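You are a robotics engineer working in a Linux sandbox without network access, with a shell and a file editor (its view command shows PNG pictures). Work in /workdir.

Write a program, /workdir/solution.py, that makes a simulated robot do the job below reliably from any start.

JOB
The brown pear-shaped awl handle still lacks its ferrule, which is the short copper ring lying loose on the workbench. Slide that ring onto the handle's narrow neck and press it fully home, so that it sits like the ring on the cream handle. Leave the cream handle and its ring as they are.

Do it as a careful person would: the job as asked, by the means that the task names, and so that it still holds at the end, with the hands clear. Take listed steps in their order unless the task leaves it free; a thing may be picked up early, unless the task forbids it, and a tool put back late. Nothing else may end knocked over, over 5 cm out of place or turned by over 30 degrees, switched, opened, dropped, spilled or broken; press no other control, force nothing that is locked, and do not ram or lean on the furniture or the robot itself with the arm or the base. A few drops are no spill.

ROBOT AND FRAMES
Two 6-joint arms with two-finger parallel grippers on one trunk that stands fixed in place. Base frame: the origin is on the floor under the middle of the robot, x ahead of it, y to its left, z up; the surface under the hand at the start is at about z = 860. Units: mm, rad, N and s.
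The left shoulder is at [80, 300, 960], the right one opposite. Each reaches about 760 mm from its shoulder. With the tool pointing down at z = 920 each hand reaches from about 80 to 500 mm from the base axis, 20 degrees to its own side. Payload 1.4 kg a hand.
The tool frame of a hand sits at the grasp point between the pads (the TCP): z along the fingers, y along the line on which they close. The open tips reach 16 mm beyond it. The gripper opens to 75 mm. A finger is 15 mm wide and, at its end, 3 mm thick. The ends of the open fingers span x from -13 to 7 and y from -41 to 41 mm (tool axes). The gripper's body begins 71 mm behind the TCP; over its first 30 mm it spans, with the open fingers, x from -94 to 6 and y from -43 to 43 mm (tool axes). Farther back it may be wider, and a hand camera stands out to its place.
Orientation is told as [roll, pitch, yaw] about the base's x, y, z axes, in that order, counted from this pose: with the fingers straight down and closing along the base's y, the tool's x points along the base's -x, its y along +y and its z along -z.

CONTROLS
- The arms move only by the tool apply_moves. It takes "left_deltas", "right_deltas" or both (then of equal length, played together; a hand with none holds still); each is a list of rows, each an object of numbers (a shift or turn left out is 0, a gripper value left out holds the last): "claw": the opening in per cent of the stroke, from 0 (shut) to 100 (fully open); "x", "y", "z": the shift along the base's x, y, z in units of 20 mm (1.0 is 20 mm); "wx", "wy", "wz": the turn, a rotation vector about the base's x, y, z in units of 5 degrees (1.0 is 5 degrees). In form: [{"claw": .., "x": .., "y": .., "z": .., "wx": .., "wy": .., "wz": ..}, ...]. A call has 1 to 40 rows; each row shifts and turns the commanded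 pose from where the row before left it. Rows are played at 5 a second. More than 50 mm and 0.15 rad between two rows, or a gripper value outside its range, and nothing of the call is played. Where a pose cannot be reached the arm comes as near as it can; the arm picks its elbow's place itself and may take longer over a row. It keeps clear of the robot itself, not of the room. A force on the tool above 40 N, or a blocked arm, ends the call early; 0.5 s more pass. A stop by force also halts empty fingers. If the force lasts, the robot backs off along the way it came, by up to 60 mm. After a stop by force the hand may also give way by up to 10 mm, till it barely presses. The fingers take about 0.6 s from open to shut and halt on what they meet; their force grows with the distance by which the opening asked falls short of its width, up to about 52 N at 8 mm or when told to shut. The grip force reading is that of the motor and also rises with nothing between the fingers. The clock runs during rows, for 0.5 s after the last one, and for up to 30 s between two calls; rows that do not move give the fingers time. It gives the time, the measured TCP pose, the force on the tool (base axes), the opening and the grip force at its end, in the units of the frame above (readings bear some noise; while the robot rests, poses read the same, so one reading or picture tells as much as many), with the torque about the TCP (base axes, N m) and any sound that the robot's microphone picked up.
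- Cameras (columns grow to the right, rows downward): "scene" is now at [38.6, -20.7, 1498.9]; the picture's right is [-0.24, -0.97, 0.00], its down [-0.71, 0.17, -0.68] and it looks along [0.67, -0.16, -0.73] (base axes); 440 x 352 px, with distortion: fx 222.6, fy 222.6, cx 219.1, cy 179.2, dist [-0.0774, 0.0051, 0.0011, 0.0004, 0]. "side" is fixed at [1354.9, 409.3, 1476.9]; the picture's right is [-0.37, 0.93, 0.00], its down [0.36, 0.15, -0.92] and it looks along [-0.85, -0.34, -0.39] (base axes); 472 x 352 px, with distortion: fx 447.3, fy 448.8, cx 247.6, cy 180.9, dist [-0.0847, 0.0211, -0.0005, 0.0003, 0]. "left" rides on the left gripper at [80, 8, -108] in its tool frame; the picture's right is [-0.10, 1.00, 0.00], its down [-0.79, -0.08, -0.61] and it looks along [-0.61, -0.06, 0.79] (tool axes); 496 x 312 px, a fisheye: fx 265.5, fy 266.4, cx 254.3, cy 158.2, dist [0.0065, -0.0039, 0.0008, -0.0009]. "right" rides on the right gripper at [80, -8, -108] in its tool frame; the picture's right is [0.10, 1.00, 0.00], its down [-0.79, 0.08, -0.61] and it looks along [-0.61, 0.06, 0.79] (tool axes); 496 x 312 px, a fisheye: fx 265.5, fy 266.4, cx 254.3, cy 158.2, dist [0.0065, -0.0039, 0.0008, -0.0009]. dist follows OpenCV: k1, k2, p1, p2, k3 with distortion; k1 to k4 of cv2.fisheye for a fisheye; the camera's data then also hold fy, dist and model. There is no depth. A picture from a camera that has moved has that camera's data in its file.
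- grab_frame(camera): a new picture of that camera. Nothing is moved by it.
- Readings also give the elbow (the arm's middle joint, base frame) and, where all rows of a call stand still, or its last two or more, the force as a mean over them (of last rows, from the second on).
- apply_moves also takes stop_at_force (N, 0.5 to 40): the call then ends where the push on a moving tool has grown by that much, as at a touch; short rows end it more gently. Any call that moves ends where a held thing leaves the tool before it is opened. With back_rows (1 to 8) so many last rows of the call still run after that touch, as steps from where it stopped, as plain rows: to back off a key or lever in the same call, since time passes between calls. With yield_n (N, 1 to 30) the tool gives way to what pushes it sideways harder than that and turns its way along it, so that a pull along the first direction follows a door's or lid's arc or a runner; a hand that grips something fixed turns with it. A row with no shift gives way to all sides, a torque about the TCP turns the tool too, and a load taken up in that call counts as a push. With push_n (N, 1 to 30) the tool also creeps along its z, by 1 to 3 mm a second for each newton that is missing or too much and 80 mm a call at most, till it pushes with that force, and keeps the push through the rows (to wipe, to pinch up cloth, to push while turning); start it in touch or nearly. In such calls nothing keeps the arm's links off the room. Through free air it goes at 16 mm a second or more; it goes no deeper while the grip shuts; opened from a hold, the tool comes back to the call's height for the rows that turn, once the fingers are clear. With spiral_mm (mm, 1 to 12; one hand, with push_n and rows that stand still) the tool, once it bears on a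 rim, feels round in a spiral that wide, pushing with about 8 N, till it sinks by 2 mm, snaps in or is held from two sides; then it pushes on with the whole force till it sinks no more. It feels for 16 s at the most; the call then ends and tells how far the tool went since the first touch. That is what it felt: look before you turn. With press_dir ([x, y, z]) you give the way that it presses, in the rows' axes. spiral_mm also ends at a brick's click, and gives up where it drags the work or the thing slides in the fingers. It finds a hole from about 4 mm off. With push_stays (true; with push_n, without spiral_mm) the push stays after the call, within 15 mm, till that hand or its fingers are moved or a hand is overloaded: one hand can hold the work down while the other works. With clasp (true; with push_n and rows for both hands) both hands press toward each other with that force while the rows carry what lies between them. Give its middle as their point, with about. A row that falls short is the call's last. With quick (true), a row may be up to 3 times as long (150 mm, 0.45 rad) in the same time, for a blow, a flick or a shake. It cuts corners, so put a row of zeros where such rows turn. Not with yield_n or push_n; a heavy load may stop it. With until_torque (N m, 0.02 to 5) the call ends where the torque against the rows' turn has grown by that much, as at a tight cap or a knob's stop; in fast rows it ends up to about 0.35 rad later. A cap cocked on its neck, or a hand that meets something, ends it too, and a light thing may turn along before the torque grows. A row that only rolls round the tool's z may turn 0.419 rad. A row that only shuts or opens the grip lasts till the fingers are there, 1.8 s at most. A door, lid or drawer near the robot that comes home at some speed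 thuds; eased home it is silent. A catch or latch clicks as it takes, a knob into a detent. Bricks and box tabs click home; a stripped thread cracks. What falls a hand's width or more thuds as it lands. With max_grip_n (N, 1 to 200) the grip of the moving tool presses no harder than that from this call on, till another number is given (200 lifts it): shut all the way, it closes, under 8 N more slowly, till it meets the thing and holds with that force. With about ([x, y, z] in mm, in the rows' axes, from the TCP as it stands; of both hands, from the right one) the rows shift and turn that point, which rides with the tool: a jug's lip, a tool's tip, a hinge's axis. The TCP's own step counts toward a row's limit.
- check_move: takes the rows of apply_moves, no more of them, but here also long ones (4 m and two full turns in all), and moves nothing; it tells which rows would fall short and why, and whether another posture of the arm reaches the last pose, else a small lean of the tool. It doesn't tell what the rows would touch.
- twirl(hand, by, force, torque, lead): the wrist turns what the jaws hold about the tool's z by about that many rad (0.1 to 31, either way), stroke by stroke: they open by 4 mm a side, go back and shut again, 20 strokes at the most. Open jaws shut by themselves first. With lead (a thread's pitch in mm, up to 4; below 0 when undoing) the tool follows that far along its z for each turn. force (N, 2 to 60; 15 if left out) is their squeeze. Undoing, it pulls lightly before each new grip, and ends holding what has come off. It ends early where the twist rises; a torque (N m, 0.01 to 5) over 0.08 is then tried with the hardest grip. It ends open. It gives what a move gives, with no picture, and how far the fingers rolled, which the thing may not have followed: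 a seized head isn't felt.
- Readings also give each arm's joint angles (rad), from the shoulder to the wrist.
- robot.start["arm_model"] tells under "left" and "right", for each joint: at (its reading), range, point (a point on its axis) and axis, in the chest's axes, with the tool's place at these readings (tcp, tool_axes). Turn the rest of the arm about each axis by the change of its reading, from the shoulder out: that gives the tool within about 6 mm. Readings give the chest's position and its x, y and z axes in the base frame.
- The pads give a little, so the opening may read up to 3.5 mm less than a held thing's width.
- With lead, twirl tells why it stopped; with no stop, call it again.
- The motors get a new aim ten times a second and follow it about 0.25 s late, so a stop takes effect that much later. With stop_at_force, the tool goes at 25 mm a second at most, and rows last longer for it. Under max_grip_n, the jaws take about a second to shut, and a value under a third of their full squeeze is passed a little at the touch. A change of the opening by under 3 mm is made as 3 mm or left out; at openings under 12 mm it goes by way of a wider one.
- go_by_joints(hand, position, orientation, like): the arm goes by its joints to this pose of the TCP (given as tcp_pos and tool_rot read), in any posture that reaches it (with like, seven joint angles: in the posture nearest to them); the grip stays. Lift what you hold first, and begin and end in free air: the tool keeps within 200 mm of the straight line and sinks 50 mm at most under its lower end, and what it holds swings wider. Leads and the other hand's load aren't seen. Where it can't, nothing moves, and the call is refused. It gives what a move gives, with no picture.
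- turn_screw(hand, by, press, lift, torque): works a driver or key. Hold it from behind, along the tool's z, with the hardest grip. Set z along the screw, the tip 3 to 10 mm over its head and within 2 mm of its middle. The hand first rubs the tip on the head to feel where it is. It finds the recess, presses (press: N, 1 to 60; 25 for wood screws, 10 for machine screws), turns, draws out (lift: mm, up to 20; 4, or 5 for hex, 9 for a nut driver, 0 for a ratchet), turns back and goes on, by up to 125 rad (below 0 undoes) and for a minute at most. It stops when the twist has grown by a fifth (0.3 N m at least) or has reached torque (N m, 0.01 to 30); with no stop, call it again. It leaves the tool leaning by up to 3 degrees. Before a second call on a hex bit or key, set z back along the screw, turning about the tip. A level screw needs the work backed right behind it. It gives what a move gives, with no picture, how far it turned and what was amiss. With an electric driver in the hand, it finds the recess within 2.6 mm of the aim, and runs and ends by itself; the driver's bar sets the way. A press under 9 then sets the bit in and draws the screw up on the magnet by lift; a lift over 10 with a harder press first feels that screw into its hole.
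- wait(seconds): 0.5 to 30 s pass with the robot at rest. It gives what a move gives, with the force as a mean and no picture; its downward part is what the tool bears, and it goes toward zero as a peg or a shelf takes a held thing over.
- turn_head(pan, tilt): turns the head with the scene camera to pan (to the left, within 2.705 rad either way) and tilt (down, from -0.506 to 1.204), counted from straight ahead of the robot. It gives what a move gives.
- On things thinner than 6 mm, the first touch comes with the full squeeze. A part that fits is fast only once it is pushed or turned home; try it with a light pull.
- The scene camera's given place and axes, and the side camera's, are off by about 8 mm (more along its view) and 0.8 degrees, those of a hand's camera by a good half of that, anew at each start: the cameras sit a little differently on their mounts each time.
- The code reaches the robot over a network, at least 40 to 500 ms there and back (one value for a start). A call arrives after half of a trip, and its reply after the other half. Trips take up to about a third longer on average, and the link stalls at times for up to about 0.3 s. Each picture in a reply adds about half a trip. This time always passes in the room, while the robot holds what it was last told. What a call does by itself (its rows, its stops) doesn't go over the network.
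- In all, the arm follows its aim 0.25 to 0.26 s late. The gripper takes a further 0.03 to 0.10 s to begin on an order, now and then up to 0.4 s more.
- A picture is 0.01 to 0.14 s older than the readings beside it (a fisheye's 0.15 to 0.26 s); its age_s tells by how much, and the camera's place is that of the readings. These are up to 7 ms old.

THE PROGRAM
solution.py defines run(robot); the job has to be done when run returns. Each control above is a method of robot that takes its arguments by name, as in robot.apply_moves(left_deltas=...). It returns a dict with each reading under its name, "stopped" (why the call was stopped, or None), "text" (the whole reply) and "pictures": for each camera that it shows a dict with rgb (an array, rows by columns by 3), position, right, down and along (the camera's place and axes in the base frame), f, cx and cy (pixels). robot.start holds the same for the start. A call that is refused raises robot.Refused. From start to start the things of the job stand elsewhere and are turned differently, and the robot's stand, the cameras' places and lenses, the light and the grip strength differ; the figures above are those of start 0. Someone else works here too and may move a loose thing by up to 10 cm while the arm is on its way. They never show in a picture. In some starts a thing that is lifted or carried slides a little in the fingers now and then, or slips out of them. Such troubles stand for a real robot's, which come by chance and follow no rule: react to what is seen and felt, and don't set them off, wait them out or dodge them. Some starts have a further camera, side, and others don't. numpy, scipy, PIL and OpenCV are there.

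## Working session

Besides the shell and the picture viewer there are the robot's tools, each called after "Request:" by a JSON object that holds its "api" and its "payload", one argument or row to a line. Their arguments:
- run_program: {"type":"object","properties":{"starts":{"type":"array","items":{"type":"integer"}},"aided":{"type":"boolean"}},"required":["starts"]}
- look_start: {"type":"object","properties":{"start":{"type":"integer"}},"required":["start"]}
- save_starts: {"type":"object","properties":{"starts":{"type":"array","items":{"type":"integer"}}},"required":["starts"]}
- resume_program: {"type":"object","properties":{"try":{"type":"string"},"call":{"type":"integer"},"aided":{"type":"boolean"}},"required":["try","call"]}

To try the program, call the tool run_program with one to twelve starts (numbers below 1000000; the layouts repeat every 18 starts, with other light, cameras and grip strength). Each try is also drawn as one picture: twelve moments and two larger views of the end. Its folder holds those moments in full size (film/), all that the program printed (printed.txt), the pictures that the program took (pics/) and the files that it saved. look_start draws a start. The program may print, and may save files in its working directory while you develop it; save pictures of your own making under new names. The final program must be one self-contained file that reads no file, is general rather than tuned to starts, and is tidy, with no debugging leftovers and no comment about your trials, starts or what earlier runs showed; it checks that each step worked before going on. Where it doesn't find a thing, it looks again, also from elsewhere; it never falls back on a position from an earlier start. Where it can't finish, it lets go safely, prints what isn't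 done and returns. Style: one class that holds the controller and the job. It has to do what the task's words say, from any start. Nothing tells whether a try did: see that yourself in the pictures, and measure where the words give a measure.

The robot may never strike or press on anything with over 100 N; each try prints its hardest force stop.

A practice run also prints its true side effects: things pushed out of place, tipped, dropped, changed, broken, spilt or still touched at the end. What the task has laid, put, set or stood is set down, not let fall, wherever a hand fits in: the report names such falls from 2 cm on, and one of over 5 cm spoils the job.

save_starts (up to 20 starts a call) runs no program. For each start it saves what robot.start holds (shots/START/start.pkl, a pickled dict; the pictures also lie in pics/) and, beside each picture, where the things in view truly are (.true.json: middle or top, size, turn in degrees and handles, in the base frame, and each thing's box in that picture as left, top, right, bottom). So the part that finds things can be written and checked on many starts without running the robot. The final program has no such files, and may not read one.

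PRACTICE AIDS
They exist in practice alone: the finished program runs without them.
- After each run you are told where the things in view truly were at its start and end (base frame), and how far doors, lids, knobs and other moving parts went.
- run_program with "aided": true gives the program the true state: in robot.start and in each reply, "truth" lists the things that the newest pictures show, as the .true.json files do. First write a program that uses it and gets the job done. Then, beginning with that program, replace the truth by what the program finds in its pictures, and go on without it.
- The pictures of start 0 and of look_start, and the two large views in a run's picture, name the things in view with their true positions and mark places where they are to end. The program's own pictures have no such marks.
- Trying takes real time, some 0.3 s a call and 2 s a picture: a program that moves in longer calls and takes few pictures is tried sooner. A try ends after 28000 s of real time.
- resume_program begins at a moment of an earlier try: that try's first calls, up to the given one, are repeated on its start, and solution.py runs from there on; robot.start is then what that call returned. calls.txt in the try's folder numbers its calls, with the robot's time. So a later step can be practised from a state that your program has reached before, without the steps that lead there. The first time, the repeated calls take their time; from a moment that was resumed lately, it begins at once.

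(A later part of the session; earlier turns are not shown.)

View /workdir/pics/a.png

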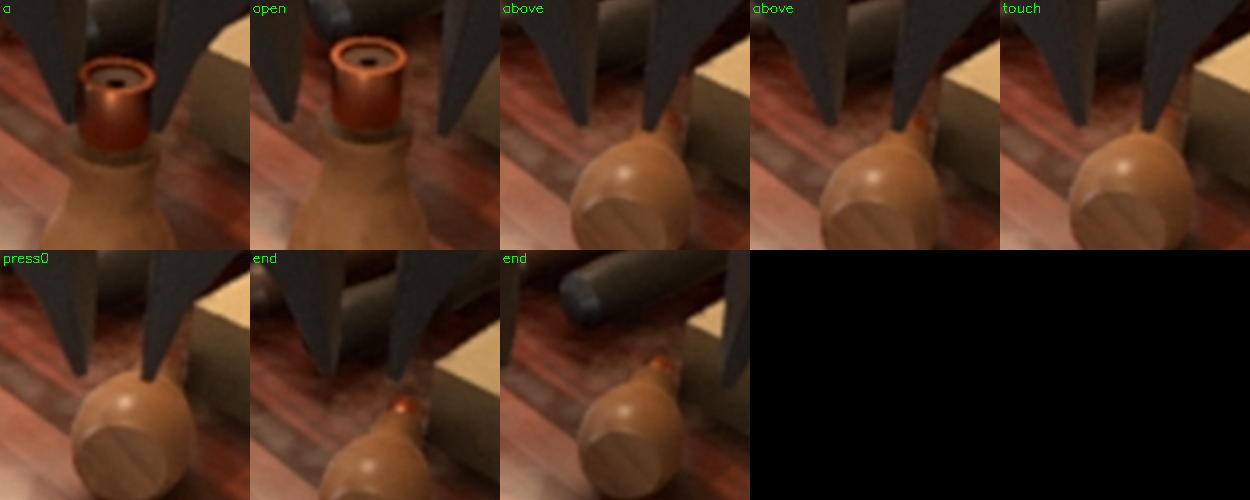

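```bash
cd /workdir; ls; wc -l *.py; cat vis.py
```

```text
common.py
dataset.py
exp1.py
exp10.py
exp11.py
exp2.py
exp3.py
exp4.py
exp5.py
exp6.py
exp7.py
exp8.py
exp9.py
exp_head.py
exp_head2.py
hfits.pkl
kin.py
pics
probe_head.py
rfits.pkl
runs
shots
show.py
solution.py
start0
strip.py
t_finger.py
t_finger2.py
t_fric.py
t_handle.py
t_profile.py
t_ring.py
t_ring2.py
t_seat.py
t_tap.py
tools_truth.py
vis.py
vis2.py
   37 common.py
    6 dataset.py
   24 exp1.py
   42 exp10.py
   21 exp11.py
   12 exp2.py
   31 exp3.py
   15 exp4.py
   28 exp5.py
   34 exp6.py
   10 exp7.py
   12 exp8.py
   42 exp9.py
   62 exp_head.py
  102 exp_head2.py
   36 kin.py
   46 probe_head.py
   10 show.py
  341 solution.py
    7 strip.py
   19 t_finger.py
   41 t_finger2.py
   22 t_fric.py
   22 t_handle.py
   22 t_profile.py
   18 t_ring.py
   16 t_ring2.py
   13 t_seat.py
   13 t_tap.py
   11 tools_truth.py
  218 vis.py
   49 vis2.py
 1382 total
import numpy as np, cv2
from scipy.ndimage import gaussian_filter1d
from scipy.spatial.transform import Rotation as Rot
UP=np.array([0.,0,1])
HZ=np.array([0,2,5,9,14,19,25,31,37,43,49,55,60,63.5,66])
HR=np.array([11.5,14.4,16.6,18.1,19.15,19.3,18.8,17.35,15.2,12.5,10.55,9.8,10.5,10.7,10.35])
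NECK_R,NECK_Z=6.25,80.
RING_R,BORE_R,RING_H=7.95,6.3,14.
def unit(v): return v/(np.linalg.norm(v,axis=-1,keepdims=True)+1e-12)
def project(p,P):
    d=np.asarray(P,float)-p['position']
    x,y,z=d@p['right'],d@p['down'],d@p['along'];k=p['dist']
    if p['model']=='fisheye':
        r=np.hypot(x,y)+1e-9;t=np.arctan2(r,z);s=t*t
        g=t*(1+s*(k[0]+s*(k[1]+s*(k[2]+s*k[3]))))/r
        u,v=x*g,y*g
    else:
        a,b=x/z,y/z;s=a*a+b*b;g=1+s*(k[0]+s*(k[1]+s*k[4]))
        u=a*g+2*k[2]*a*b+k[3]*(s+2*a*a);v=b*g+k[2]*(s+2*b*b)+2*k[3]*a*b
    return np.stack([p['cx']+p['f']*u,p['cy']+p['fy']*v],-1)
def ray(p,px):
    px=np.asarray(px,float);K=np.array([[p['f'],0,p['cx']],[0,p['fy'],p['cy']],[0,0,1]])
    und=cv2.fisheye.undistortPoints if p['model']=='fisheye' else cv2.undistortPoints
    n=und(px.reshape(-1,1,2),K,np.asarray(p['dist'],float)).reshape(px.shape)
    return unit(n[...,:1]*p['right']+n[...,1:]*p['down']+p['along'])
def sample(img,px):
    s=px.shape[:-1];m=px.reshape(-1,2).astype(np.float32);n=len(m);pad=-n%1000
    m=np.vstack([m,np.zeros((pad,2),np.float32)]).reshape(-1,1000,2)
    o=cv2.remap(img,m,None,cv2.INTER_LINEAR,borderMode=cv2.BORDER_REPLICATE)
    return o.reshape(n+pad,*img.shape[2:])[:n].reshape(s+img.shape[2:])
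def frame(p,c,a):
    v=c-p['position'];h=v@a;e=v-h*a;rho=np.linalg.norm(e);e=e/rho
    return h,rho,e,np.cross(a,e)
def flank(p,c,a,z,r,s):
    """silhouette points of a turned surface with radius r and slope s at heights z"""
    h,rho,e,f=frame(p,c,a);co=(s*(h+z)-r)/rho;ok=np.abs(co)<1;z,r,s,co=z[ok],r[ok],s[ok],co[ok]
    P=[];N=[]
    for sg in(1,-1):
        d=co[:,None]*e+sg*np.sqrt(1-co*co)[:,None]*f
        P.append(c+z[:,None]*a+r[:,None]*d);N.append(unit(d-s[:,None]*a))
    return np.vstack(P),np.vstack(N)
def circle(p,c,a,z,r,n=48):
    h,rho,e,f=frame(p,c,a);t=(np.arange(n)[:,None]+.5)*2*np.pi/n
    d=np.cos(t)*e+np.sin(t)*f;P=c+z*a+r*d
    N=unit(np.cross(np.cross(a,d),P-p['position']))
    return P,N*np.sign(np.sum(N*d,1,keepdims=True))
def outer(p,c,a,P,N,radius):
    Q=P+.3*N;S=Q[:,None]+np.arange(-24,24.1,1.)[:,None]*unit(Q-p['position'])[:,None]-c
    z=S@a;ok=(np.sum(S*S,-1)-z*z>=radius(z)**2).all(1)
    return P[ok],N[ok]
def thin(p,P,N,gap):
    x=project(p,P);keep=[];free=np.ones(len(x),bool)
    for i in range(len(x)):
        if free[i]: keep.append(i);free&=np.sum((x-x[i])**2,1)>gap*gap
    return P[keep],N[keep]
def handle_radius(z): return np.where((z<0)|(z>NECK_Z),0,np.where(z>HZ[-1],NECK_R,np.interp(z,HZ,HR)))
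def handle_outline(p,c,a,gap=2.5,top=NECK_Z):
    from scipy.interpolate import CubicSpline
    sp=CubicSpline(HZ,HR,bc_type='natural');z=np.r_[np.arange(0,12,.15),np.arange(12,66,.5)];zn=np.arange(66.5,NECK_Z,.5)
    parts=[flank(p,c,a,z,sp(z),sp(z,1)),flank(p,c,a,zn,0*zn+NECK_R,0*zn),circle(p,c,a,0,HR[0]),circle(p,c,a,HZ[-1],HR[-1]),circle(p,c,a,NECK_Z,NECK_R)]
    P,N=outer(p,c,a,*map(np.vstack,zip(*parts)),handle_radius)
    ok=(P-c)@a<top+.01
    return thin(p,P[ok],N[ok],gap)
def ring_outline(p,c,a,gap=1.5):
    z=np.arange(.5,RING_H,.5)
    parts=[flank(p,c,a,z,0*z+RING_R,0*z),circle(p,c,a,0,RING_R),circle(p,c,a,RING_H,RING_R)]
    P,N=outer(p,c,a,*map(np.vstack,zip(*parts)),lambda z:np.where((z<0)|(z>RING_H),0,RING_R))
    Pb,Nb=circle(p,c,a,RING_H if (p['position']-c)@a>RING_H/2 else 0,BORE_R)
    P,N=thin(p,P,N,gap);Pb,Nb=thin(p,Pb,Nb,gap)
    return np.vstack([P,Pb]),np.vstack([N,Nb]),np.r_[np.zeros(len(P),bool),np.ones(len(Pb),bool)]
def hue(f): return np.clip((f[...,1]-f[...,2])/(np.abs(f[...,0]-f[...,2])+10),0,.7)
def image_normals(p,P,N):
    x=project(p,P);t=unit(project(p,P+.1*np.cross(N,unit(P-p['position'])))-x);n=t[:,::-1]*[1,-1]
    return x,n*np.sign(np.sum(n*(project(p,P+.1*N)-x),1,keepdims=True))
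def strips(p,x,n,w,along=1.):
    d=np.arange(-w-4,w+4.01,.5);t=n[:,::-1]*[1,-1];img=p['rgb'].astype(np.float32)
    px=x[:,None]+d[:,None]*n[:,None]
    return d,sum(sample(img,px+k*along*t[:,None]) for k in(-1,0,1))/3
MIX=np.array([[.33,.33,.33],[1.,-1,0],[0,1,-1]])
def edges(F,sig):
    """edge strength across strips of colour"""
    g=gaussian_filter1d(F,2*sig,1,order=1)*5*sig;m=gaussian_filter1d(F,2*sig+4,1)+10
    l=g/m
    e=np.sqrt(np.mean(l,-1)**2+6*(l[...,0]-l[...,1])**2+6*(l[...,1]-l[...,2])**2)
    return e,l
def jac(p,P,n,mid,a):
    h,rho,e,f=frame(p,mid,a);x=project(p,P)
    D=[np.broadcast_to(v,P.shape) for v in np.eye(3)]+[np.cross(v,P-mid) *np.pi/180 for v in(e,f)]
    return np.stack([np.sum((project(p,P+.1*d)-x)*n,1)*10 for d in D],1),np.array([e,f])
def lookup(S,d,off):
    k=np.clip((off-d[0])*2,0,len(d)-1.001);i=k.astype(int);fr=k-i;r=np.arange(len(S))
    return S[r,i]*(1-fr)+S[r,i+1]*fr
def fit(p,kind,c,a,sig_pos=10.,sig_ang=4.,stages=((8,1.5),(4,1.),(2,.8),(1.5,.8)),mask=None,top=NECK_Z,a0=None,dbg=None):
    c0=c.copy();a0=a.copy() if a0 is None else a0;half=40. if kind=='handle' else 7.;mid0=c+half*a;rng=np.random.default_rng(0)
    H,W=p['rgb'].shape[:2]
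    for w,sig in stages:
        if kind=='handle': P,N=handle_outline(p,c,a,top=top);bore=np.zeros(len(P),bool)
        else: P,N,bore=ring_outline(p,c,a)
        x,n=image_normals(p,P,N);ok=(x>3).all(1)&(x<[W-4,H-4]).all(1)
        if mask is not None: ok&=sample(mask,x)<.5
        if ok.sum()<12: return None
        P,x,n,bore=P[ok],x[ok],n[ok],bore[ok]
        d,F=strips(p,x,n,w);e,l=edges(F,sig)
        if kind=='ring': e=np.where(bore[:,None],np.maximum(l.mean(-1),0),e)
        S=e/(e+.3)
        if kind=='handle' and w>3:
            hg=-gaussian_filter1d(hue(F),2*sig,1,order=1)*5*sig;S=S+.7*np.clip(hg,0,None)/(np.abs(hg)+.1)
        mid=c+half*a;J,ax=jac(p,P,n,mid,a)
        prior=np.r_[[1/sig_pos]*3,[1/sig_ang]*2];now=np.r_[mid-mid0,ax@np.degrees(np.cross(a0,a))]
        A=J.T@J/len(J)+np.diag(prior**2)*(w/2)**2;Lc=np.linalg.cholesky(np.linalg.inv(A))
        best=np.zeros(5);sc=w*.45
        for it in range(7):
            C=best+sc*rng.normal(size=(1500 if it<2 else 400,5))@Lc.T;C[0]=best
            v=lookup(S,d,C@J.T).sum(1)-.5*.3*np.sum(((now+C)*prior)**2,1)
            best=C[v.argmax()];sc*=.5
        a=Rot.from_rotvec(np.radians(best[3:]@ax)).apply(a);c=mid+best[:3]-half*a
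    off=J@best;s0=lookup(S,d,off);side=.5*(lookup(S,d,off+2.5)+lookup(S,d,off-2.5))
    out=dict(c=c,a=a,q=float(np.mean(s0-side)),s=float(s0.mean()),n=len(P))
    if dbg is not None: dbg.update(P=P,x=x,n=n,S=S,d=d,off=off,J=J,bore=bore,e=e)
    return out
def handle_score(p,C,hu):
    """how well an upright handle with its foot at each C explains the hue"""
    v=unit(C+40*UP-p['position']);f=unit(np.cross(v,UP));u=np.cross(f,v)
    z=np.array([8,15,22,29,36,43,50,57,63.]);r=np.interp(z,HZ,HR);M=C[:,None]+z[:,None]*UP
    g=lambda Q:sample(hu,project(p,Q))
    mid=g(M);out=[]
    for sg in(1,-1):
        i=g(M+sg*(r-3.5)[:,None]*f[:,None]);o=g(M+sg*(r+4.5)[:,None]*f[:,None]);out.append(np.minimum(i,mid)-o)
    b=C+17*UP
    for an in(-.7,0,.7):
        dd=-np.cos(an)*u+np.sin(an)*f;out.append((g(b+14*dd)-g(b+24*dd))[:,None])
    D=np.clip(np.hstack(out),-.05,.12)
    return D.mean(1)-.35*D.std(1)-.4*mid.std(1)
from scipy.optimize import least_squares
def ring_score(p,C,lum):
    t=np.arange(12)*np.pi/6;d=np.stack([np.cos(t),np.sin(t),0*t],1)
    g=lambda Q:sample(lum,project(p,Q))
    inner=g(C[:,None]+np.vstack([d[::2]*3.6,0*d[:1]]));rim=g(C[:,None]+d*7.6)
    return np.sort(rim,1)[:,:8].mean(1)-np.sort(inner,1)[:,2:].mean(1)
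GAMMA=1.
def ring_photo(p,c,a,a0=None,sig_ang=4.,dims=None,dbg=None,sig=.9):
    """fit a drawn, blurred ring to the picture"""
    a0=a if a0 is None else a0;mid=c+7*a;D=np.linalg.norm(mid-p['position']);k=p['f']/D;x0=project(p,mid)
    h=int(10.6*k+4);xs=np.arange(-h,h+1)+int(round(x0[0]));ys=np.arange(-h,h+1)+int(round(x0[1]));H,W=p['rgb'].shape[:2]
    px=np.stack(np.meshgrid(xs,ys),-1).astype(float);img=sample(p['rgb'].astype(np.float32),px)
    img=255*(img/255)**GAMMA
    m=2;n=2*h+1;g=(np.arange(n*m)+.5)/m-.5
    V=ray(p,np.stack(np.meshgrid(xs[0]+g,ys[0]+g),-1)).astype(np.float32)
    w0=(px>=0).all(-1)&(px<[W,H]).all(-1)
    U=(px-x0)/h;poly=np.stack([1+0*U[...,0],U[...,0],U[...,1],U[...,0]**2,U[...,0]*U[...,1],U[...,1]**2],-1)
    hh,rho,e,f=frame(p,mid,a);v=unit(mid-p['position']);B=np.array([f,np.cross(v,f),v])
    def pose(x):
        b=Rot.from_rotvec(np.radians(x[3]*e+x[4]*f)).apply(a);return mid+x[:3]@B-7*b,b
    def step(val):
        gy,gx=np.gradient(val);return np.clip(.5-val/(np.hypot(gx,gy)+1e-6)/1.5,0,1)
    def basis(x):
        cc,b=pose(x);ro,ri,ht=(RING_R,BORE_R,RING_H) if dims is None else dims
        o=p['position']-cc;oz=o@b;e1=unit(oz*b-o);e2=np.cross(b,e1);d=-(o@e1)
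        vx,vy,vz=V@e1,V@e2,V@b;s=np.hypot(vx,vy);side=d*vy/s;fwd=d*vx/s
        slope=np.minimum(vz/s,-1e-3);ut=np.clip((ht-oz)/slope-fwd,-60,60);ub=np.clip(-oz/slope-fwd,-60,60)
        rt=np.hypot(side,ut);rs=np.hypot(side,np.clip(0,ut,ub))
        top,bore,body=step(rt-ro),step(rt-ri),step(rs-ro);rim=top-bore;wall=np.maximum(body-top,0)
        t=np.clip(side/ro,-1,1);hz=np.clip((oz+slope*(fwd-ro*np.sqrt(1-t*t)))/ht,0,1)
        L=[1-top-wall,bore,rim,rim*t,rim*ut/ro]
        for kn in np.linspace(-1,1,5):
            hat=wall*np.maximum(0,1-2*np.abs(t-kn));L+=[hat*hz**2,hat*(1-hz**2)]
        L=np.stack(L,-1).astype(np.float32);L=cv2.GaussianBlur(L,(0,0),m*max(x[5],.2))
        L=L.reshape(n,m,n,m,-1).mean((1,3))
        return np.concatenate([L[...,:1]*poly,L[...,1:]],-1).reshape(n*n,-1),rs[::m,::m].ravel()
    x=np.array([0,0,0,0,0,sig]);Y=img.reshape(-1,3);A,rs=basis(x);w1=w0.ravel()*np.clip((RING_R+1+3/k-rs)*k,0,1);w=w1
    def res(x):
        A=basis(x)[0]*w[:,None];co=np.linalg.solve(A.T@A+1e-2*np.eye(A.shape[1]),A.T@(Y*w[:,None]));return A@co-Y*w[:,None]
    def prior(x): return np.r_[np.degrees(np.cross(a0,pose(x)[1]))/sig_ang,(x[5]-.9)/.5]
    steps=np.array([.1,.1,.02*D,1,1,.05])*.5
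    for it in range(9):
        r=res(x)
        if it in(2,4):
            er=np.linalg.norm(r,axis=1)/np.maximum(w,1e-3);s=np.median(er[w1>.5])*2.5;w=w1/np.sqrt(1+(er/s)**2);r=res(x)
        s=np.sqrt(np.sum(r**2)/np.sum(w**2)/3)*3
        full=lambda r,x:np.r_[r.ravel()/s,prior(x)];r0=full(r,x)
        J=np.stack([(full(res(x+dx),x+dx)-r0)/dx.sum() for dx in np.diag(steps)],1)
        dx=-np.linalg.solve(J.T@J+1e-6*np.eye(6),J.T@r0);x=x+dx/max(1,np.max(np.abs(dx)/[1,1,.06*D,4,4,.3]))
    cc,b=pose(x);r=res(x)
    if dbg is not None:
        A=basis(x)[0];Aw=A*w[:,None];co=np.linalg.solve(Aw.T@Aw+1e-2*np.eye(A.shape[1]),Aw.T@(Y*w[:,None]));dbg['im']=np.clip(np.hstack([img,(A@co).reshape(n,n,3)]),0,255).astype(np.uint8)
    Pw=poly.reshape(-1,6)*w[:,None];Yw=Y*w[:,None];base=Yw-Pw@np.linalg.lstsq(Pw,Yw,rcond=None)[0]
    return dict(c=cc,a=b,blur=x[5],q=1-np.sum(r**2)/np.sum(base**2),rms=s/3,cov=np.sqrt(np.diag(np.linalg.inv(J.T@J))))
def finger_outline(w):
    zf=np.arange(-32,12.1,2);zo=np.arange(-43,12.1,1.5);P=[];T=[];N=[]
    for sg in(1,-1):
        P+=[[np.interp(z,[-32,12],[-38.2,-7.6]),sg*w/2,z] for z in zf];T+=[[.57,0,.82]]*len(zf);N+=[[-.8,0,.6]]*len(zf)
        P+=[[6.8,sg*(w/2+np.interp(z,[-41,-26,-11,4,16],[19.2,12.8,6.7,4.1,1.2])),z] for z in zo];T+=[[0,-sg*.3,.95]]*len(zo);N+=[[0,sg*.95,.3]]*len(zo)
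        P+=[[5.5,sg*(w/2+y),16] for y in(-.5,0,.5)];T+=[[0,1,0]]*3;N+=[[.8,0,.6]]*3
    return np.array(P),np.array(T,float),np.array(N,float)
def mount_shift(p,pos,R,w):
    P,T,N=finger_outline(w);P,T,N=P@R.T+pos,T@R.T,N@R.T;rng=np.random.default_rng(0);tot=np.zeros(3)
    for wd,sig in((16,2.),(5,1.),(2,.8)):
        Q=P-tot;x=project(p,Q);n=unit(project(p,Q+.1*T)-x)[:,::-1]*[1,-1];d,F=strips(p,x,n,wd)
        g=gaussian_filter1d(F,2*sig,1,order=1)*5*sig;e=np.sqrt(np.mean(g,-1)**2+3*(g[...,0]-g[...,1])**2);S=e/(e+30)
        J=np.stack([np.sum((project(p,Q+.1*v)-x)*n,1)*10 for v in np.eye(3)],1)
        L=np.linalg.cholesky(np.linalg.inv(J.T@J/len(J)));best=np.zeros(3);sc=wd*.4
        for it in range(7):
            C=best+sc*rng.normal(size=(800,3))@L.T;C[0]=best;best=C[lookup(S,d,C@J.T).sum(1).argmax()];sc*=.5
        tot-=best
    return R.T@tot,lookup(S,d,J@best).mean()
def cone(p,c,ang=7,scales=(.87,1,1.15),step=1.5):
    v=c-p['position'];D=np.linalg.norm(v);f=unit(np.cross(v,UP));u=unit(np.cross(f,v));k=D*np.radians(ang)
    g=np.arange(-k,k,step);A,B=[m.reshape(-1,1) for m in np.meshgrid(g,g)]
    return np.vstack([p['position']+(v+A*f+B*u)*s for s in scales])
def finger_mask(p,pos,R,w,grow=2):
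    m=np.zeros(p['rgb'].shape[:2],np.uint8)
    for sg in(1,-1):
        prof=[(16,-5,1.5),(4,-13.5,4.1),(-11,-24,6.7),(-26,-34,12.8),(-41,-45,19.2),(-62,-60,29)]
        for (z0,x0,t0),(z1,x1,t1) in zip(prof,prof[1:]):
            Q=np.array([[x,sg*(w/2+y),z] for z,xf,t in((z0,x0,t0),(z1,x1,t1)) for x,y in((xf,0),(6.8,0),(6.8,t))])
            cv2.fillConvexPoly(m,cv2.convexHull(np.round(project(p,Q@R.T+pos)).astype(np.int32)),1)
    m[int(project(p,np.array([-47,0,-44.])@R.T+pos)[1]):]=1
    return cv2.dilate(m,np.ones((2*grow+1,)*2,np.uint8)).astype(np.float32)
```

```bash
cd /workdir; cat exp_head2.py; cat exp10.py; cat exp11.py
```

```text
import pickle
np.set_printoptions(suppress=True,precision=1,linewidth=200)
R0=np.diag([-1.,1,-1])
BASE={'left':np.array([60.,300]),'right':np.array([60.,-300])}
TIP=np.array([5.,0,15.5])
def posture(az,tilt,up=UP):
    return Rot.from_rotvec(np.cross(UP,up)).as_matrix()@Rot.from_euler('z',az).as_matrix()@Rot.from_euler('y',-np.radians(tilt)).as_matrix()@R0
def aim(h,p):
    az=np.arctan2(*(p[:2]-BASE[h])[::-1]);return az,np.array([np.cos(az),np.sin(az),0]),np.array([-np.sin(az),np.cos(az),0])
class Arm:
    def __init__(s,st,h):
        m=st['arm_model'][h];s.idx=[0,1,3,4,5,6];s.at=np.array(m['at'])[s.idx];c=np.array(st['chest position'])
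        s.ax=np.array(m['axis'])[s.idx];s.ax/=np.linalg.norm(s.ax,axis=1)[:,None];s.pt=np.array(m['point'])[s.idx]+c
        s.tcp=np.array(m['tcp'])+c;s.R=Rot.from_matrix(np.array(m['tool_axes']).T).as_matrix()
    def fk(s,q):
        R=np.eye(3);t=np.zeros(3);A=[];Pp=[]
        for a,p,d in zip(s.ax,s.pt,q-s.at):
            A.append(R@a);Pp.append(R@p+t)
            r=Rot.from_rotvec(a*d).as_matrix();t=t+R@(p-r@p);R=R@r
        x=R@s.tcp+t;A=np.array(A)
        return x,R@s.R,np.vstack([np.cross(A,x-np.array(Pp)).T,A.T])
    def ik(s,p,R,q):
        q=np.array(q,float)
        for k in range(30):
            x,Q,J=s.fk(q);q+=np.clip(np.linalg.solve(J,np.r_[p-x,Rot.from_matrix(R@Q.T).as_rotvec()]),-.3,.3)
        return q
SLACK=np.array([4.5,13,9,7,5.5,5])/1000;STIFF=np.array([80.,80,80,10,10,10])
class X:
    def __init__(s,robot):
        s.robot=robot;s.r=robot.start;s.shift={h:np.zeros(3) for h in BASE};s.D=[];s.T={};s.out=open('log.txt','w');s.n=0;s.upd(s.r);s.arm={h:Arm(s.r,h) for h in BASE};s.state={h:np.zeros(6) for h in BASE}
    def log(s,*a): print(s.n,*a,file=s.out,flush=True)
    def upd(s,r):
        for t in r.get('truth',[]):
            if t['name']=='walnut awl handle': s.T['handle']=np.array(t['centre']);s.T['htilt']=t['tilt']
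            if t['name']=='copper ferrule' and t['centre'][0]<780: s.T['ring']=np.array(t['centre']);s.T['rtilt']=t['tilt']
    def pose(s,h): return np.array(s.r[h+'_tcp_pos']),Rot.from_euler('xyz',s.r[h+'_tool_rot']).as_matrix()@R0
    def rows(s,h,d,w=np.zeros(3),claw=None,n=None,still=1,**kw):
        n=n or int(max(1,np.ceil(np.linalg.norm(d)/25),np.ceil(np.linalg.norm(w)/.1)))
        row=dict(zip(('x','y','z','wx','wy','wz'),[float(v) for v in np.r_[np.array(d)/20,w/np.radians(5)]/n]))
        if claw is not None: row['claw']=claw
        p0=s.pose(h)[0];s.r=s.robot.apply_moves(**{h+'_deltas':[row]*n+[{'x':0}]*still},**kw);s.upd(s.r);s.n+=1
        az,u,t=aim(h,p0);B=np.array([u,t,UP])
        s.log('  mv',h,'d',B@d,'moved',B@(s.pose(h)[0]-p0),'F',B@s.r[h+'_wrist_force'],'w',s.r[h+'_grip_width'],s.r['stopped'] or '',[l for l in s.r['text'].split('\n') if 'sound' in l or 'click' in l] or '')
    def go(s,h,p,R=None,**kw):
        p0,Ra=s.pose(h);s.rows(h,p-p0,np.zeros(3) if R is None else Rot.from_matrix(R@Ra.T).as_rotvec(),**kw)
    def settle(s,h,p,R=None,tol=1.,tries=5,gain=.7):
        for k in range(tries):
            p0,Ra=s.pose(h);w=np.zeros(3) if R is None else Rot.from_matrix(R@Ra.T).as_rotvec()
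            if np.linalg.norm(p-p0)<tol and np.linalg.norm(w)<.015: break
            s.rows(h,(p-p0)*gain,w*gain,n=2)
    def joints(s,h): return s.arm[h].ik(*s.pose(h),np.array(s.r[h+'_joint angles'])[s.arm[h].idx])
    def step(s,h,d,w=np.zeros(3),n=None,push=0.,free=True,claw=None,keep=False,**kw):
        q=s.joints(h);p0,R=s.pose(h);A=s.arm[h];want=A.ik(p0+d,Rot.from_rotvec(w).as_matrix()@R,q)-q;J=A.fk(q)[2]
        load=-J[2]*push/1000/STIFF
        lead=SLACK*np.tanh((want+load*(not d.any()))/.002)
        take=J@(lead+load*keep-s.state[h])
        n=n or int(max(2,np.ceil(np.linalg.norm(d)/20),np.ceil(np.linalg.norm(w)/.08)))
        V=([take] if d.any() or w.any() else [])+[np.r_[d,w]/n]*n*int(d.any() or w.any())
        if push and not keep: V+=[(J@load+(0 if V else take))/3]*3
        V+=[np.zeros(6)]
        rows=[dict(zip(('x','y','z','wx','wy','wz'),map(float,np.r_[v[:3]/20,v[3:]/np.radians(5)]))) for v in V]
        if claw is not None: rows[0]['claw']=claw
        s.r=s.robot.apply_moves(**{h+'_deltas':rows},**kw);s.upd(s.r);s.n+=1;got=s.joints(h)-q
        est=lead+load+want-got;k=np.clip(np.abs(got)/.006,0,1)*(np.sign(got)==np.sign(want))*.5*free
        s.state[h]=(np.clip(est,-1.5*SLACK,1.5*SLACK) if free else est)*(1-k)+k*SLACK*np.sign(got)
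        az,u,t=aim(h,p0);B=np.array([u,t,UP])
        s.log('  st',h,'d',B@d,'err',B@(s.pose(h)[0]-p0-d),'want',want*1000,'got',got*1000,'F',B@s.r[h+'_wrist_force'])
    def to(s,h,p,R=None,**kw):
        p0,Ra=s.pose(h);s.step(h,p-p0,np.zeros(3) if R is None else Rot.from_matrix(R@Ra.T).as_rotvec(),**kw)
    def look(s,h,tag=''):
        g=s.robot.grab_frame(camera=h);s.upd(g);p=g['pictures'][h];s.n+=1
        if h in BASE: p['position']=p['position']+s.pose(h)[1]@s.shift[h]
        s.D.append(dict(tag=tag,cam=h,pic=p,T=dict(s.T),pose=s.pose(h) if h in BASE else None,width=s.r.get(h+'_grip_width'),n=s.n));return p
    def save(s): pickle.dump(s.D,open('data.pkl','wb'))
    def mask(s,h,p): return finger_mask(p,*s.pose(h),s.r[h+'_grip_width'])
    def see_ring(s,h,c,up,ang,tag):
        p=s.look(h,tag);lum=np.log(cv2.GaussianBlur(p['rgb'].astype(np.float32),(0,0),.6)@np.float32([.6,.3,.1])+10)
        C=cone(p,c+14*UP,ang,step=1.);sc=ring_score(p,C,lum)-9*sample(s.mask(h,p),project(p,C));c=C[sc.argmax()]
        c=p['position']+unit(c-p['position'])*np.linalg.norm(C[len(C)//2]-p['position'])-14*up
        r=ring_photo(p,c,up);r=ring_photo(p,r['c'],r['a'],up);s.log('ring',tag,r['c'],np.degrees(r['a'][:2]),round(r['q'],3),s.T['ring']);return r['c'],r['a']
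    def see_handle(s,h,c,up,tag,search=True,top=80,extra=None):
        p=s.look(h,tag);m=s.mask(h,p)
        if extra is not None: cv2.fillConvexPoly(m,cv2.convexHull(np.round(project(p,extra)).astype(np.int32)),1)
        if search:
            hu=hue(cv2.GaussianBlur(p['rgb'].astype(np.float32),(0,0),1));C=cone(p,c+40*UP)-40*UP;c=C[handle_score(p,C,hu).argmax()]
        r=fit(p,'handle',c,up,sig_pos=10,mask=m,top=top);s.log('handle',tag,r['c'],np.degrees(r['a'][:2]),round(r['q'],3),s.T['handle'],s.T['htilt']);return r['c'],r['a']
    def calibrate(s,hands=('right',)):
        for h in hands:
            sg=1 if h=='right' else -1
            s.step(h,110*UP);az=sg*.3;s.to(h,np.r_[BASE[h]+410*np.array([np.cos(az),np.sin(az)]),1010],posture(az,12))
            s.shift[h],q=mount_shift(s.look(h,'survey'),*s.pose(h),75.);s.log('mount',h,s.shift[h],q)
    def pick(s,tilt,gap=4.):
        h='right';c=s.T['ring']-7*UP;az,u,t=aim(h,c);up=UP
        s.to(h,c+125*UP-60*u,posture(az,tilt-10),claw=60);c,a=s.see_ring(h,c,up,8,'far');up=unit(up+2*a)
        for height in(50,18,6,0):
            R=posture(az,tilt,up);p=c+(gap+height)*up-2.5*u-R@TIP
            s.to(h,p,R)
            if np.linalg.norm(s.pose(h)[0]-p)>1.5 and height<10: s.to(h,p,R)
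            c,a=s.see_ring(h,c,up,5 if height>20 else 2,f'at{height}');up=unit(up+2*a)
        s.rows(h,np.zeros(3),claw=0,still=4);s.look(h,'shut')
        pos,R=s.pose(h);s.held=R.T@(c-pos)*[1,0,1];s.axis=unit(R.T@up*[1,0,1]);s.log('held',s.held,np.degrees(np.arctan2(-s.axis[0],-s.axis[2])))
        s.step(h,25*UP,n=3);s.look(h,'lifted');return up
def run(robot):
    s=X(robot);s.calibrate();h='right';tilt=30
    up=s.pick(tilt,5.)
    np.set_printoptions(precision=1)
    c=s.T['handle']-40*UP;az,u,t=aim(h,c);B=np.array([u,t,UP])
    s.step(h,85*UP)
    R=posture(az,tilt,up);s.to(h,c+115*UP-45*u-R@s.held,R)
    c,a=s.see_handle(h,c,up,'back');up=a
    def ring():
        pos,R=s.pose(h);return pos+R@s.held,R@s.axis
    def blob():
        b,x=ring();return np.vstack([circle(dict(position=b+[9,0,0]),b,x,z,10.,12)[0] for z in(-1,15)])
    def true(): return s.T['ring']-s.T['handle']-[0,0,47]
    def see(tag):
        nonlocal c,a,up
        c,a=s.see_handle(h,c,up,tag,False,extra=blob());up=unit(2*up+a);p=s.D[-1]['pic'];pos,R=s.pose(h)
        r=ring_photo(p,*ring());s.held=.7*s.held+.3*R.T@(r['c']-pos)
        e=ring()[0]-c-80*a;v=unit(ring()[0]-p['position']);e2=e-v*e[2]/v[2]
        s.D[-1].update(c=c,a=a,ring=ring(),e2=e2,B=B,pos=pos);return e,e2
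    R=posture(az,tilt,up);R=Rot.from_rotvec(np.cross(R@s.axis,up)).as_matrix()@R
    for hh in(15,8):
        s.to(h,c+(80+hh)*up-R@s.held,R);e,e2=see('hover')
    rng=np.random.default_rng(1);alpha=np.radians(13)
    Rl=Rot.from_rotvec(-alpha*t).as_matrix()@R
    def put(target,Q,**kw): s.to(h,target-Q@s.held,Q,**kw)
    for k in range(24):
        top=c+80*a
        if k: s.step(h,(5-true()[2])*UP,free=False)
        put(top+6*UP-5*u,Rl)
        for j in range(5):
            e,e2=see(f'hover{k}');v=unit(ring()[0]-s.D[-1]['pic']['position']);e=e+v*(true()[2]-e[2])*.0
            er=e-(3.*UP-4.5*u);nrm=np.cross(v,t)
            if abs(er@t)<.6 and abs(er@nrm)<.8 and abs(er@v)<2: break
            if j<4: s.step(h,-er-np.sign(er@t)*t*(abs(er@t)>.4)*.8)
        z0=true()[2];d=(-.5*UP+2.5*u)-e;s.step(h,d-t*(d@t),free=False,n=4)
        f,f2=see(f'swept{k}');msg=('TAP',k,j,'from',B@e,z0,'swept',B@f,true()[2],s.T['htilt'])
        s.step(h,np.zeros(3),push=1.5,free=False);f,f2=see(f'push{k}');msg+=('push',true()[2],s.T['htilt'])
        pos,Q=s.pose(h);put(ring()[0]-1.*u,R,push=1.5,keep=True,free=False,n=5);f,f2=see(f'turn{k}');msg+=('turn',B@f,true()[2],s.T['htilt'],s.T['rtilt'])
        if true()[2]<-1: msg+=('CAPT',)
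        s.log(*msg)
        if s.T['htilt']>12: break
    s.save()
def run(robot):
    s=X(robot);h='right';A=s.arm[h]
    np.set_printoptions(precision=1)
    s.look(h,'a');p,R=s.pose(h);az,u,t=aim(h,p);B=np.array([u,t,UP])
    def true(): return s.T['ring']-s.T['handle']-[0,0,47]
    def play(dq,n=3):
        q=s.joints(h);a=q+s.state[h];P=[A.fk(a+dq*k/n)[:2] for k in range(n+1)]
        rows=[dict(zip(('x','y','z','wx','wy','wz'),map(float,np.r_[(b[0]-a_[0])/20,Rot.from_matrix(b[1]@a_[1].T).as_rotvec()/np.radians(5)]))) for a_,b in zip(P,P[1:])]
        s.r=robot.apply_moves(right_deltas=rows+[{'x':0}]);s.upd(s.r);s.n+=1;s.state[h]=a+dq-s.joints(h)
    s.rows(h,np.zeros(3),claw=40,still=2);s.look(h,'open')
    goal=p+R@(np.array([-2.8,0,7.4])-TIP)+1.5*UP
    s.to(h,goal+35*UP,R);s.to(h,goal+25*UP,R);s.rows(h,np.zeros(3),claw=15,still=4);s.look(h,'above');s.to(h,goal+12*UP,R);s.to(h,goal+5*UP,R);s.look(h,'above')
    s.to(h,goal-2*UP,R,free=False);s.look(h,'touch')
    p,R=s.pose(h);J=A.fk(s.joints(h))[2];per=-J[2]/1000/STIFF;F=0;h0=s.T['handle']
    for k,dF in enumerate([2,3,4,4,4,4,4,3,3,-5,-5,-5,-5,-5,-6]):
        pos,Ra=s.pose(h);flex=J@per*.07*F;e=np.r_[(p+flex[:3]-pos)*[1,1,0],Rot.from_matrix(R@Ra.T).as_rotvec()+flex[3:]];F+=dF
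        play(per*dF*1.07+.7*np.linalg.solve(J,e));s.look(h,f'press{k}')
        s.log('PRESS',k,F,'pos',B@(s.pose(h)[0]-p),'e',B@e[:3],'true',B@true(),B@(s.T['handle']-h0),s.T['htilt'],'F',B@s.r[h+'_wrist_force'],s.r[h+'_grip_width'],s.r['stopped'],[l for l in s.r['text'].split('\n') if 'sound' in l or 'click' in l])
        if s.T['htilt']>12 or s.r['stopped']: break
    s.step(h,25*UP,free=False);s.look(h,'end');s.step(h,-20*u,claw=60);s.look(h,'end')
    s.save()
```

```bash
cd /workdir; cat vis2.py; cat common.py; cat dataset.py; cat strip.py; cat show.py
```

```text
from vis import *
def seat_photo(p,c,a,a0=None,sig_ang=2.,dims=None,dbg=None,sig=.9,depth=1.):
    """fit a drawn, blurred ring to the picture"""
    a0=a if a0 is None else a0;mid=c+7*a;D=np.linalg.norm(mid-p['position']);k=p['f']/D;x0=project(p,mid)
    h=int(10.6*k+4);xs=np.arange(-h,h+1)+int(round(x0[0]));ys=np.arange(-h,h+1)+int(round(x0[1]));H,W=p['rgb'].shape[:2]
    px=np.stack(np.meshgrid(xs,ys),-1).astype(float);img=sample(p['rgb'].astype(np.float32),px)
    img=255*(img/255)**GAMMA
    m=2;n=2*h+1;g=(np.arange(n*m)+.5)/m-.5
    V=ray(p,np.stack(np.meshgrid(xs[0]+g,ys[0]+g),-1)).astype(np.float32)
    w0=(px>=0).all(-1)&(px<[W,H]).all(-1)
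    U=(px-x0)/h;poly=np.stack([1+0*U[...,0],U[...,0],U[...,1],U[...,0]**2,U[...,0]*U[...,1],U[...,1]**2],-1)
    hh,rho,e,f=frame(p,mid,a);v=unit(mid-p['position']);B=np.array([f,np.cross(v,f),v])
    def pose(x):
        b=Rot.from_rotvec(np.radians(x[3]*e+x[4]*f)).apply(a);return mid+x[:3]@B-7*b,b
    def step(val):
        gy,gx=np.gradient(val);return np.clip(.5-val/(np.hypot(gx,gy)+1e-6)/1.5,0,1)
    def basis(x):
        cc,b=pose(x);ro,ri,ht=(RING_R,BORE_R,RING_H) if dims is None else dims
        o=p['position']-cc;oz=o@b;e1=unit(oz*b-o);e2=np.cross(b,e1);d=-(o@e1)
        vx,vy,vz=V@e1,V@e2,V@b;s=np.hypot(vx,vy);side=d*vy/s;fwd=d*vx/s
        slope=np.minimum(vz/s,-1e-3);ut=np.clip((ht-oz)/slope-fwd,-60,60);ub=np.clip(-oz/slope-fwd,-60,60)
        rt=np.hypot(side,ut);rs=np.hypot(side,np.clip(0,ut,ub))
        top,bore,body=step(rt-ro),step(rt-ri),step(rs-ro);rim=top-bore;wall=np.maximum(body-top,0)
        t=np.clip(side/ro,-1,1);hz=np.clip((oz+slope*(fwd-ro*np.sqrt(1-t*t)))/ht,0,1)
        rd=np.hypot(side,(ht-x[6]-oz)/slope-fwd);hole=step(rd-1.5)*bore;face=np.minimum(step(rd-ri),bore)
        L=[1-top-wall,bore-face+hole,face-hole,rim,rim*t,rim*ut/ro]
        for kn in np.linspace(-1,1,5):
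            hat=wall*np.maximum(0,1-2*np.abs(t-kn));L+=[hat*hz**2,hat*(1-hz**2)]
        L=np.stack(L,-1).astype(np.float32);L=cv2.GaussianBlur(L,(0,0),m*max(x[5],.2))
        L=L.reshape(n,m,n,m,-1).mean((1,3))
        return np.concatenate([L[...,:1]*poly,L[...,1:]],-1).reshape(n*n,-1),rs[::m,::m].ravel()
    x=np.array([0,0,0,0,0,sig,depth]);Y=img.reshape(-1,3);A,rs=basis(x);w1=w0.ravel()*np.clip((RING_R+1+3/k-rs)*k,0,1);w=w1
    def res(x):
        A=basis(x)[0]*w[:,None];co=np.linalg.solve(A.T@A+1e-2*np.eye(A.shape[1]),A.T@(Y*w[:,None]));return A@co-Y*w[:,None]
    def prior(x): return np.r_[np.degrees(np.cross(a0,pose(x)[1]))/sig_ang,(x[5]-.9)/.5]
    steps=np.array([.1,.1,.02*D,1,1,.05,.1])*.5
    for it in range(9):
        r=res(x)
        if it in(2,4):
            er=np.linalg.norm(r,axis=1)/np.maximum(w,1e-3);s=np.median(er[w1>.5])*2.5;w=w1/np.sqrt(1+(er/s)**2);r=res(x)
        s=np.sqrt(np.sum(r**2)/np.sum(w**2)/3)*3
        full=lambda r,x:np.r_[r.ravel()/s,prior(x)];r0=full(r,x)
        J=np.stack([(full(res(x+dx),x+dx)-r0)/dx.sum() for dx in np.diag(steps)],1)
        dx=-np.linalg.solve(J.T@J+1e-6*np.eye(7),J.T@r0);x=x+dx/max(1,np.max(np.abs(dx)/[1,1,.06*D,4,4,.3,.6]))
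    cc,b=pose(x);r=res(x)
    if dbg is not None:
        A=basis(x)[0];Aw=A*w[:,None];co=np.linalg.solve(Aw.T@Aw+1e-2*np.eye(A.shape[1]),Aw.T@(Y*w[:,None]));dbg['im']=np.clip(np.hstack([img,(A@co).reshape(n,n,3)]),0,255).astype(np.uint8)
    Pw=poly.reshape(-1,6)*w[:,None];Yw=Y*w[:,None];base=Yw-Pw@np.linalg.lstsq(Pw,Yw,rcond=None)[0]
    return dict(c=cc,a=b,blur=x[5],depth=x[6],q=1-np.sum(r**2)/np.sum(base**2),rms=s/3,cov=np.sqrt(np.diag(np.linalg.inv(J.T@J))))
import json,glob,pickle,sys
import numpy as np, cv2
from PIL import Image, ImageDraw
def load(s): return pickle.load(open(f'/workdir/shots/{s}/start.pkl','rb'))
def truth(s):
    th={}
    for f in glob.glob(f'/workdir/shots/{s}/pics/*.true.json'):
        for t in json.load(open(f))['things']:
            th.setdefault(t['name'],t)
    return th
def project(p,P):
    P=np.asarray(P,float)
    d=P-np.asarray(p['position'])
    x=d@np.asarray(p['right']);y=d@np.asarray(p['down']);z=d@np.asarray(p['along'])
    k=p['dist']
    if p['model']=='fisheye':
        r=np.hypot(x,y)+1e-12; t=np.arctan2(r,z); td=t*(1+k[0]*t**2+k[1]*t**4+k[2]*t**6+k[3]*t**8)
        u=x/r*td; v=y/r*td
    else:
        a=x/z;b=y/z;r2=a*a+b*b;g=1+k[0]*r2+k[1]*r2*r2+k[4]*r2**3
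        u=a*g+2*k[2]*a*b+k[3]*(r2+2*a*a); v=b*g+k[2]*(r2+2*b*b)+2*k[3]*a*b
    return np.stack([p['cx']+p['f']*u,p['cy']+p['fy']*v],-1)
def crop(img,c,h,z):
    M=np.array([[z,0,z*(h-c[0])],[0,z,z*(h-c[1])]],float)
    return cv2.warpAffine(img,M,(int(2*h*z),int(2*h*z)),flags=cv2.INTER_CUBIC)
def sheet(ims,n,path):
    h=max(i.shape[0] for i in ims);w=max(i.shape[1] for i in ims)
    W=np.zeros((h*((len(ims)+n-1)//n),w*n,3),np.uint8)
    for k,i in enumerate(ims):
        if i.ndim==2:i=np.stack([i]*3,-1)
        W[h*(k//n):h*(k//n)+i.shape[0],w*(k%n):w*(k%n)+i.shape[1]]=i
    Image.fromarray(W).save(path)
def loadpic(path):
    p=json.load(open(path.replace('.png','.json')))
    for k in ('position','right','down','along','dist'): p[k]=np.array(p[k],float)
    p['rgb']=np.array(Image.open(path).convert('RGB'))
    return p
import pickle,glob
def items(tags=None):
    for f in sorted(glob.glob('/workdir/runs/005_start*/data.pkl')):
        s=int(f.split('start')[1].split('/')[0])
        for d in pickle.load(open(f,'rb')):
            if tags is None or d['tag'] in tags: d['s']=s;yield d
import sys
from common import *
D=pickle.load(open(sys.argv[1]+'/data.pkl','rb'));ims=[]
a,b,st=[int(v) for v in sys.argv[2:5]] if len(sys.argv)>4 else (0,len(D),1)
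for x in D[a:b:st]:
    p=x['pic'];pos,R=x['pose'];c=project(p,pos+R@[5,0,22]);im=crop(p['rgb'],c,50,2.)[::-1,::-1].copy();cv2.putText(im,x['tag'],(2,12),0,.45,(0,255,0));ims.append(im)
sheet(ims,6,'pics/a.png')
import sys
from common import *
d=sys.argv[1];sel=sys.argv[2].split(',');h=int(sys.argv[3]) if len(sys.argv)>3 else 55
ims=[]
for x in pickle.load(open(d+'/data.pkl','rb')):
    if x['tag'] in sel or sel==['all']:
        p=x['pic'];pos,R=x['pose']
        c=project(p,pos+R@[5,0,15.5]) if x['cam']=='right' else project(p,x['T']['handle']+[0,0,35])
        im=crop(p['rgb'],c,h,110/h)[::-1,::-1].copy();cv2.putText(im,x['tag'],(2,12),0,.45,(0,255,0));ims.append(im)
sheet(ims,6,'pics/a.png')
```

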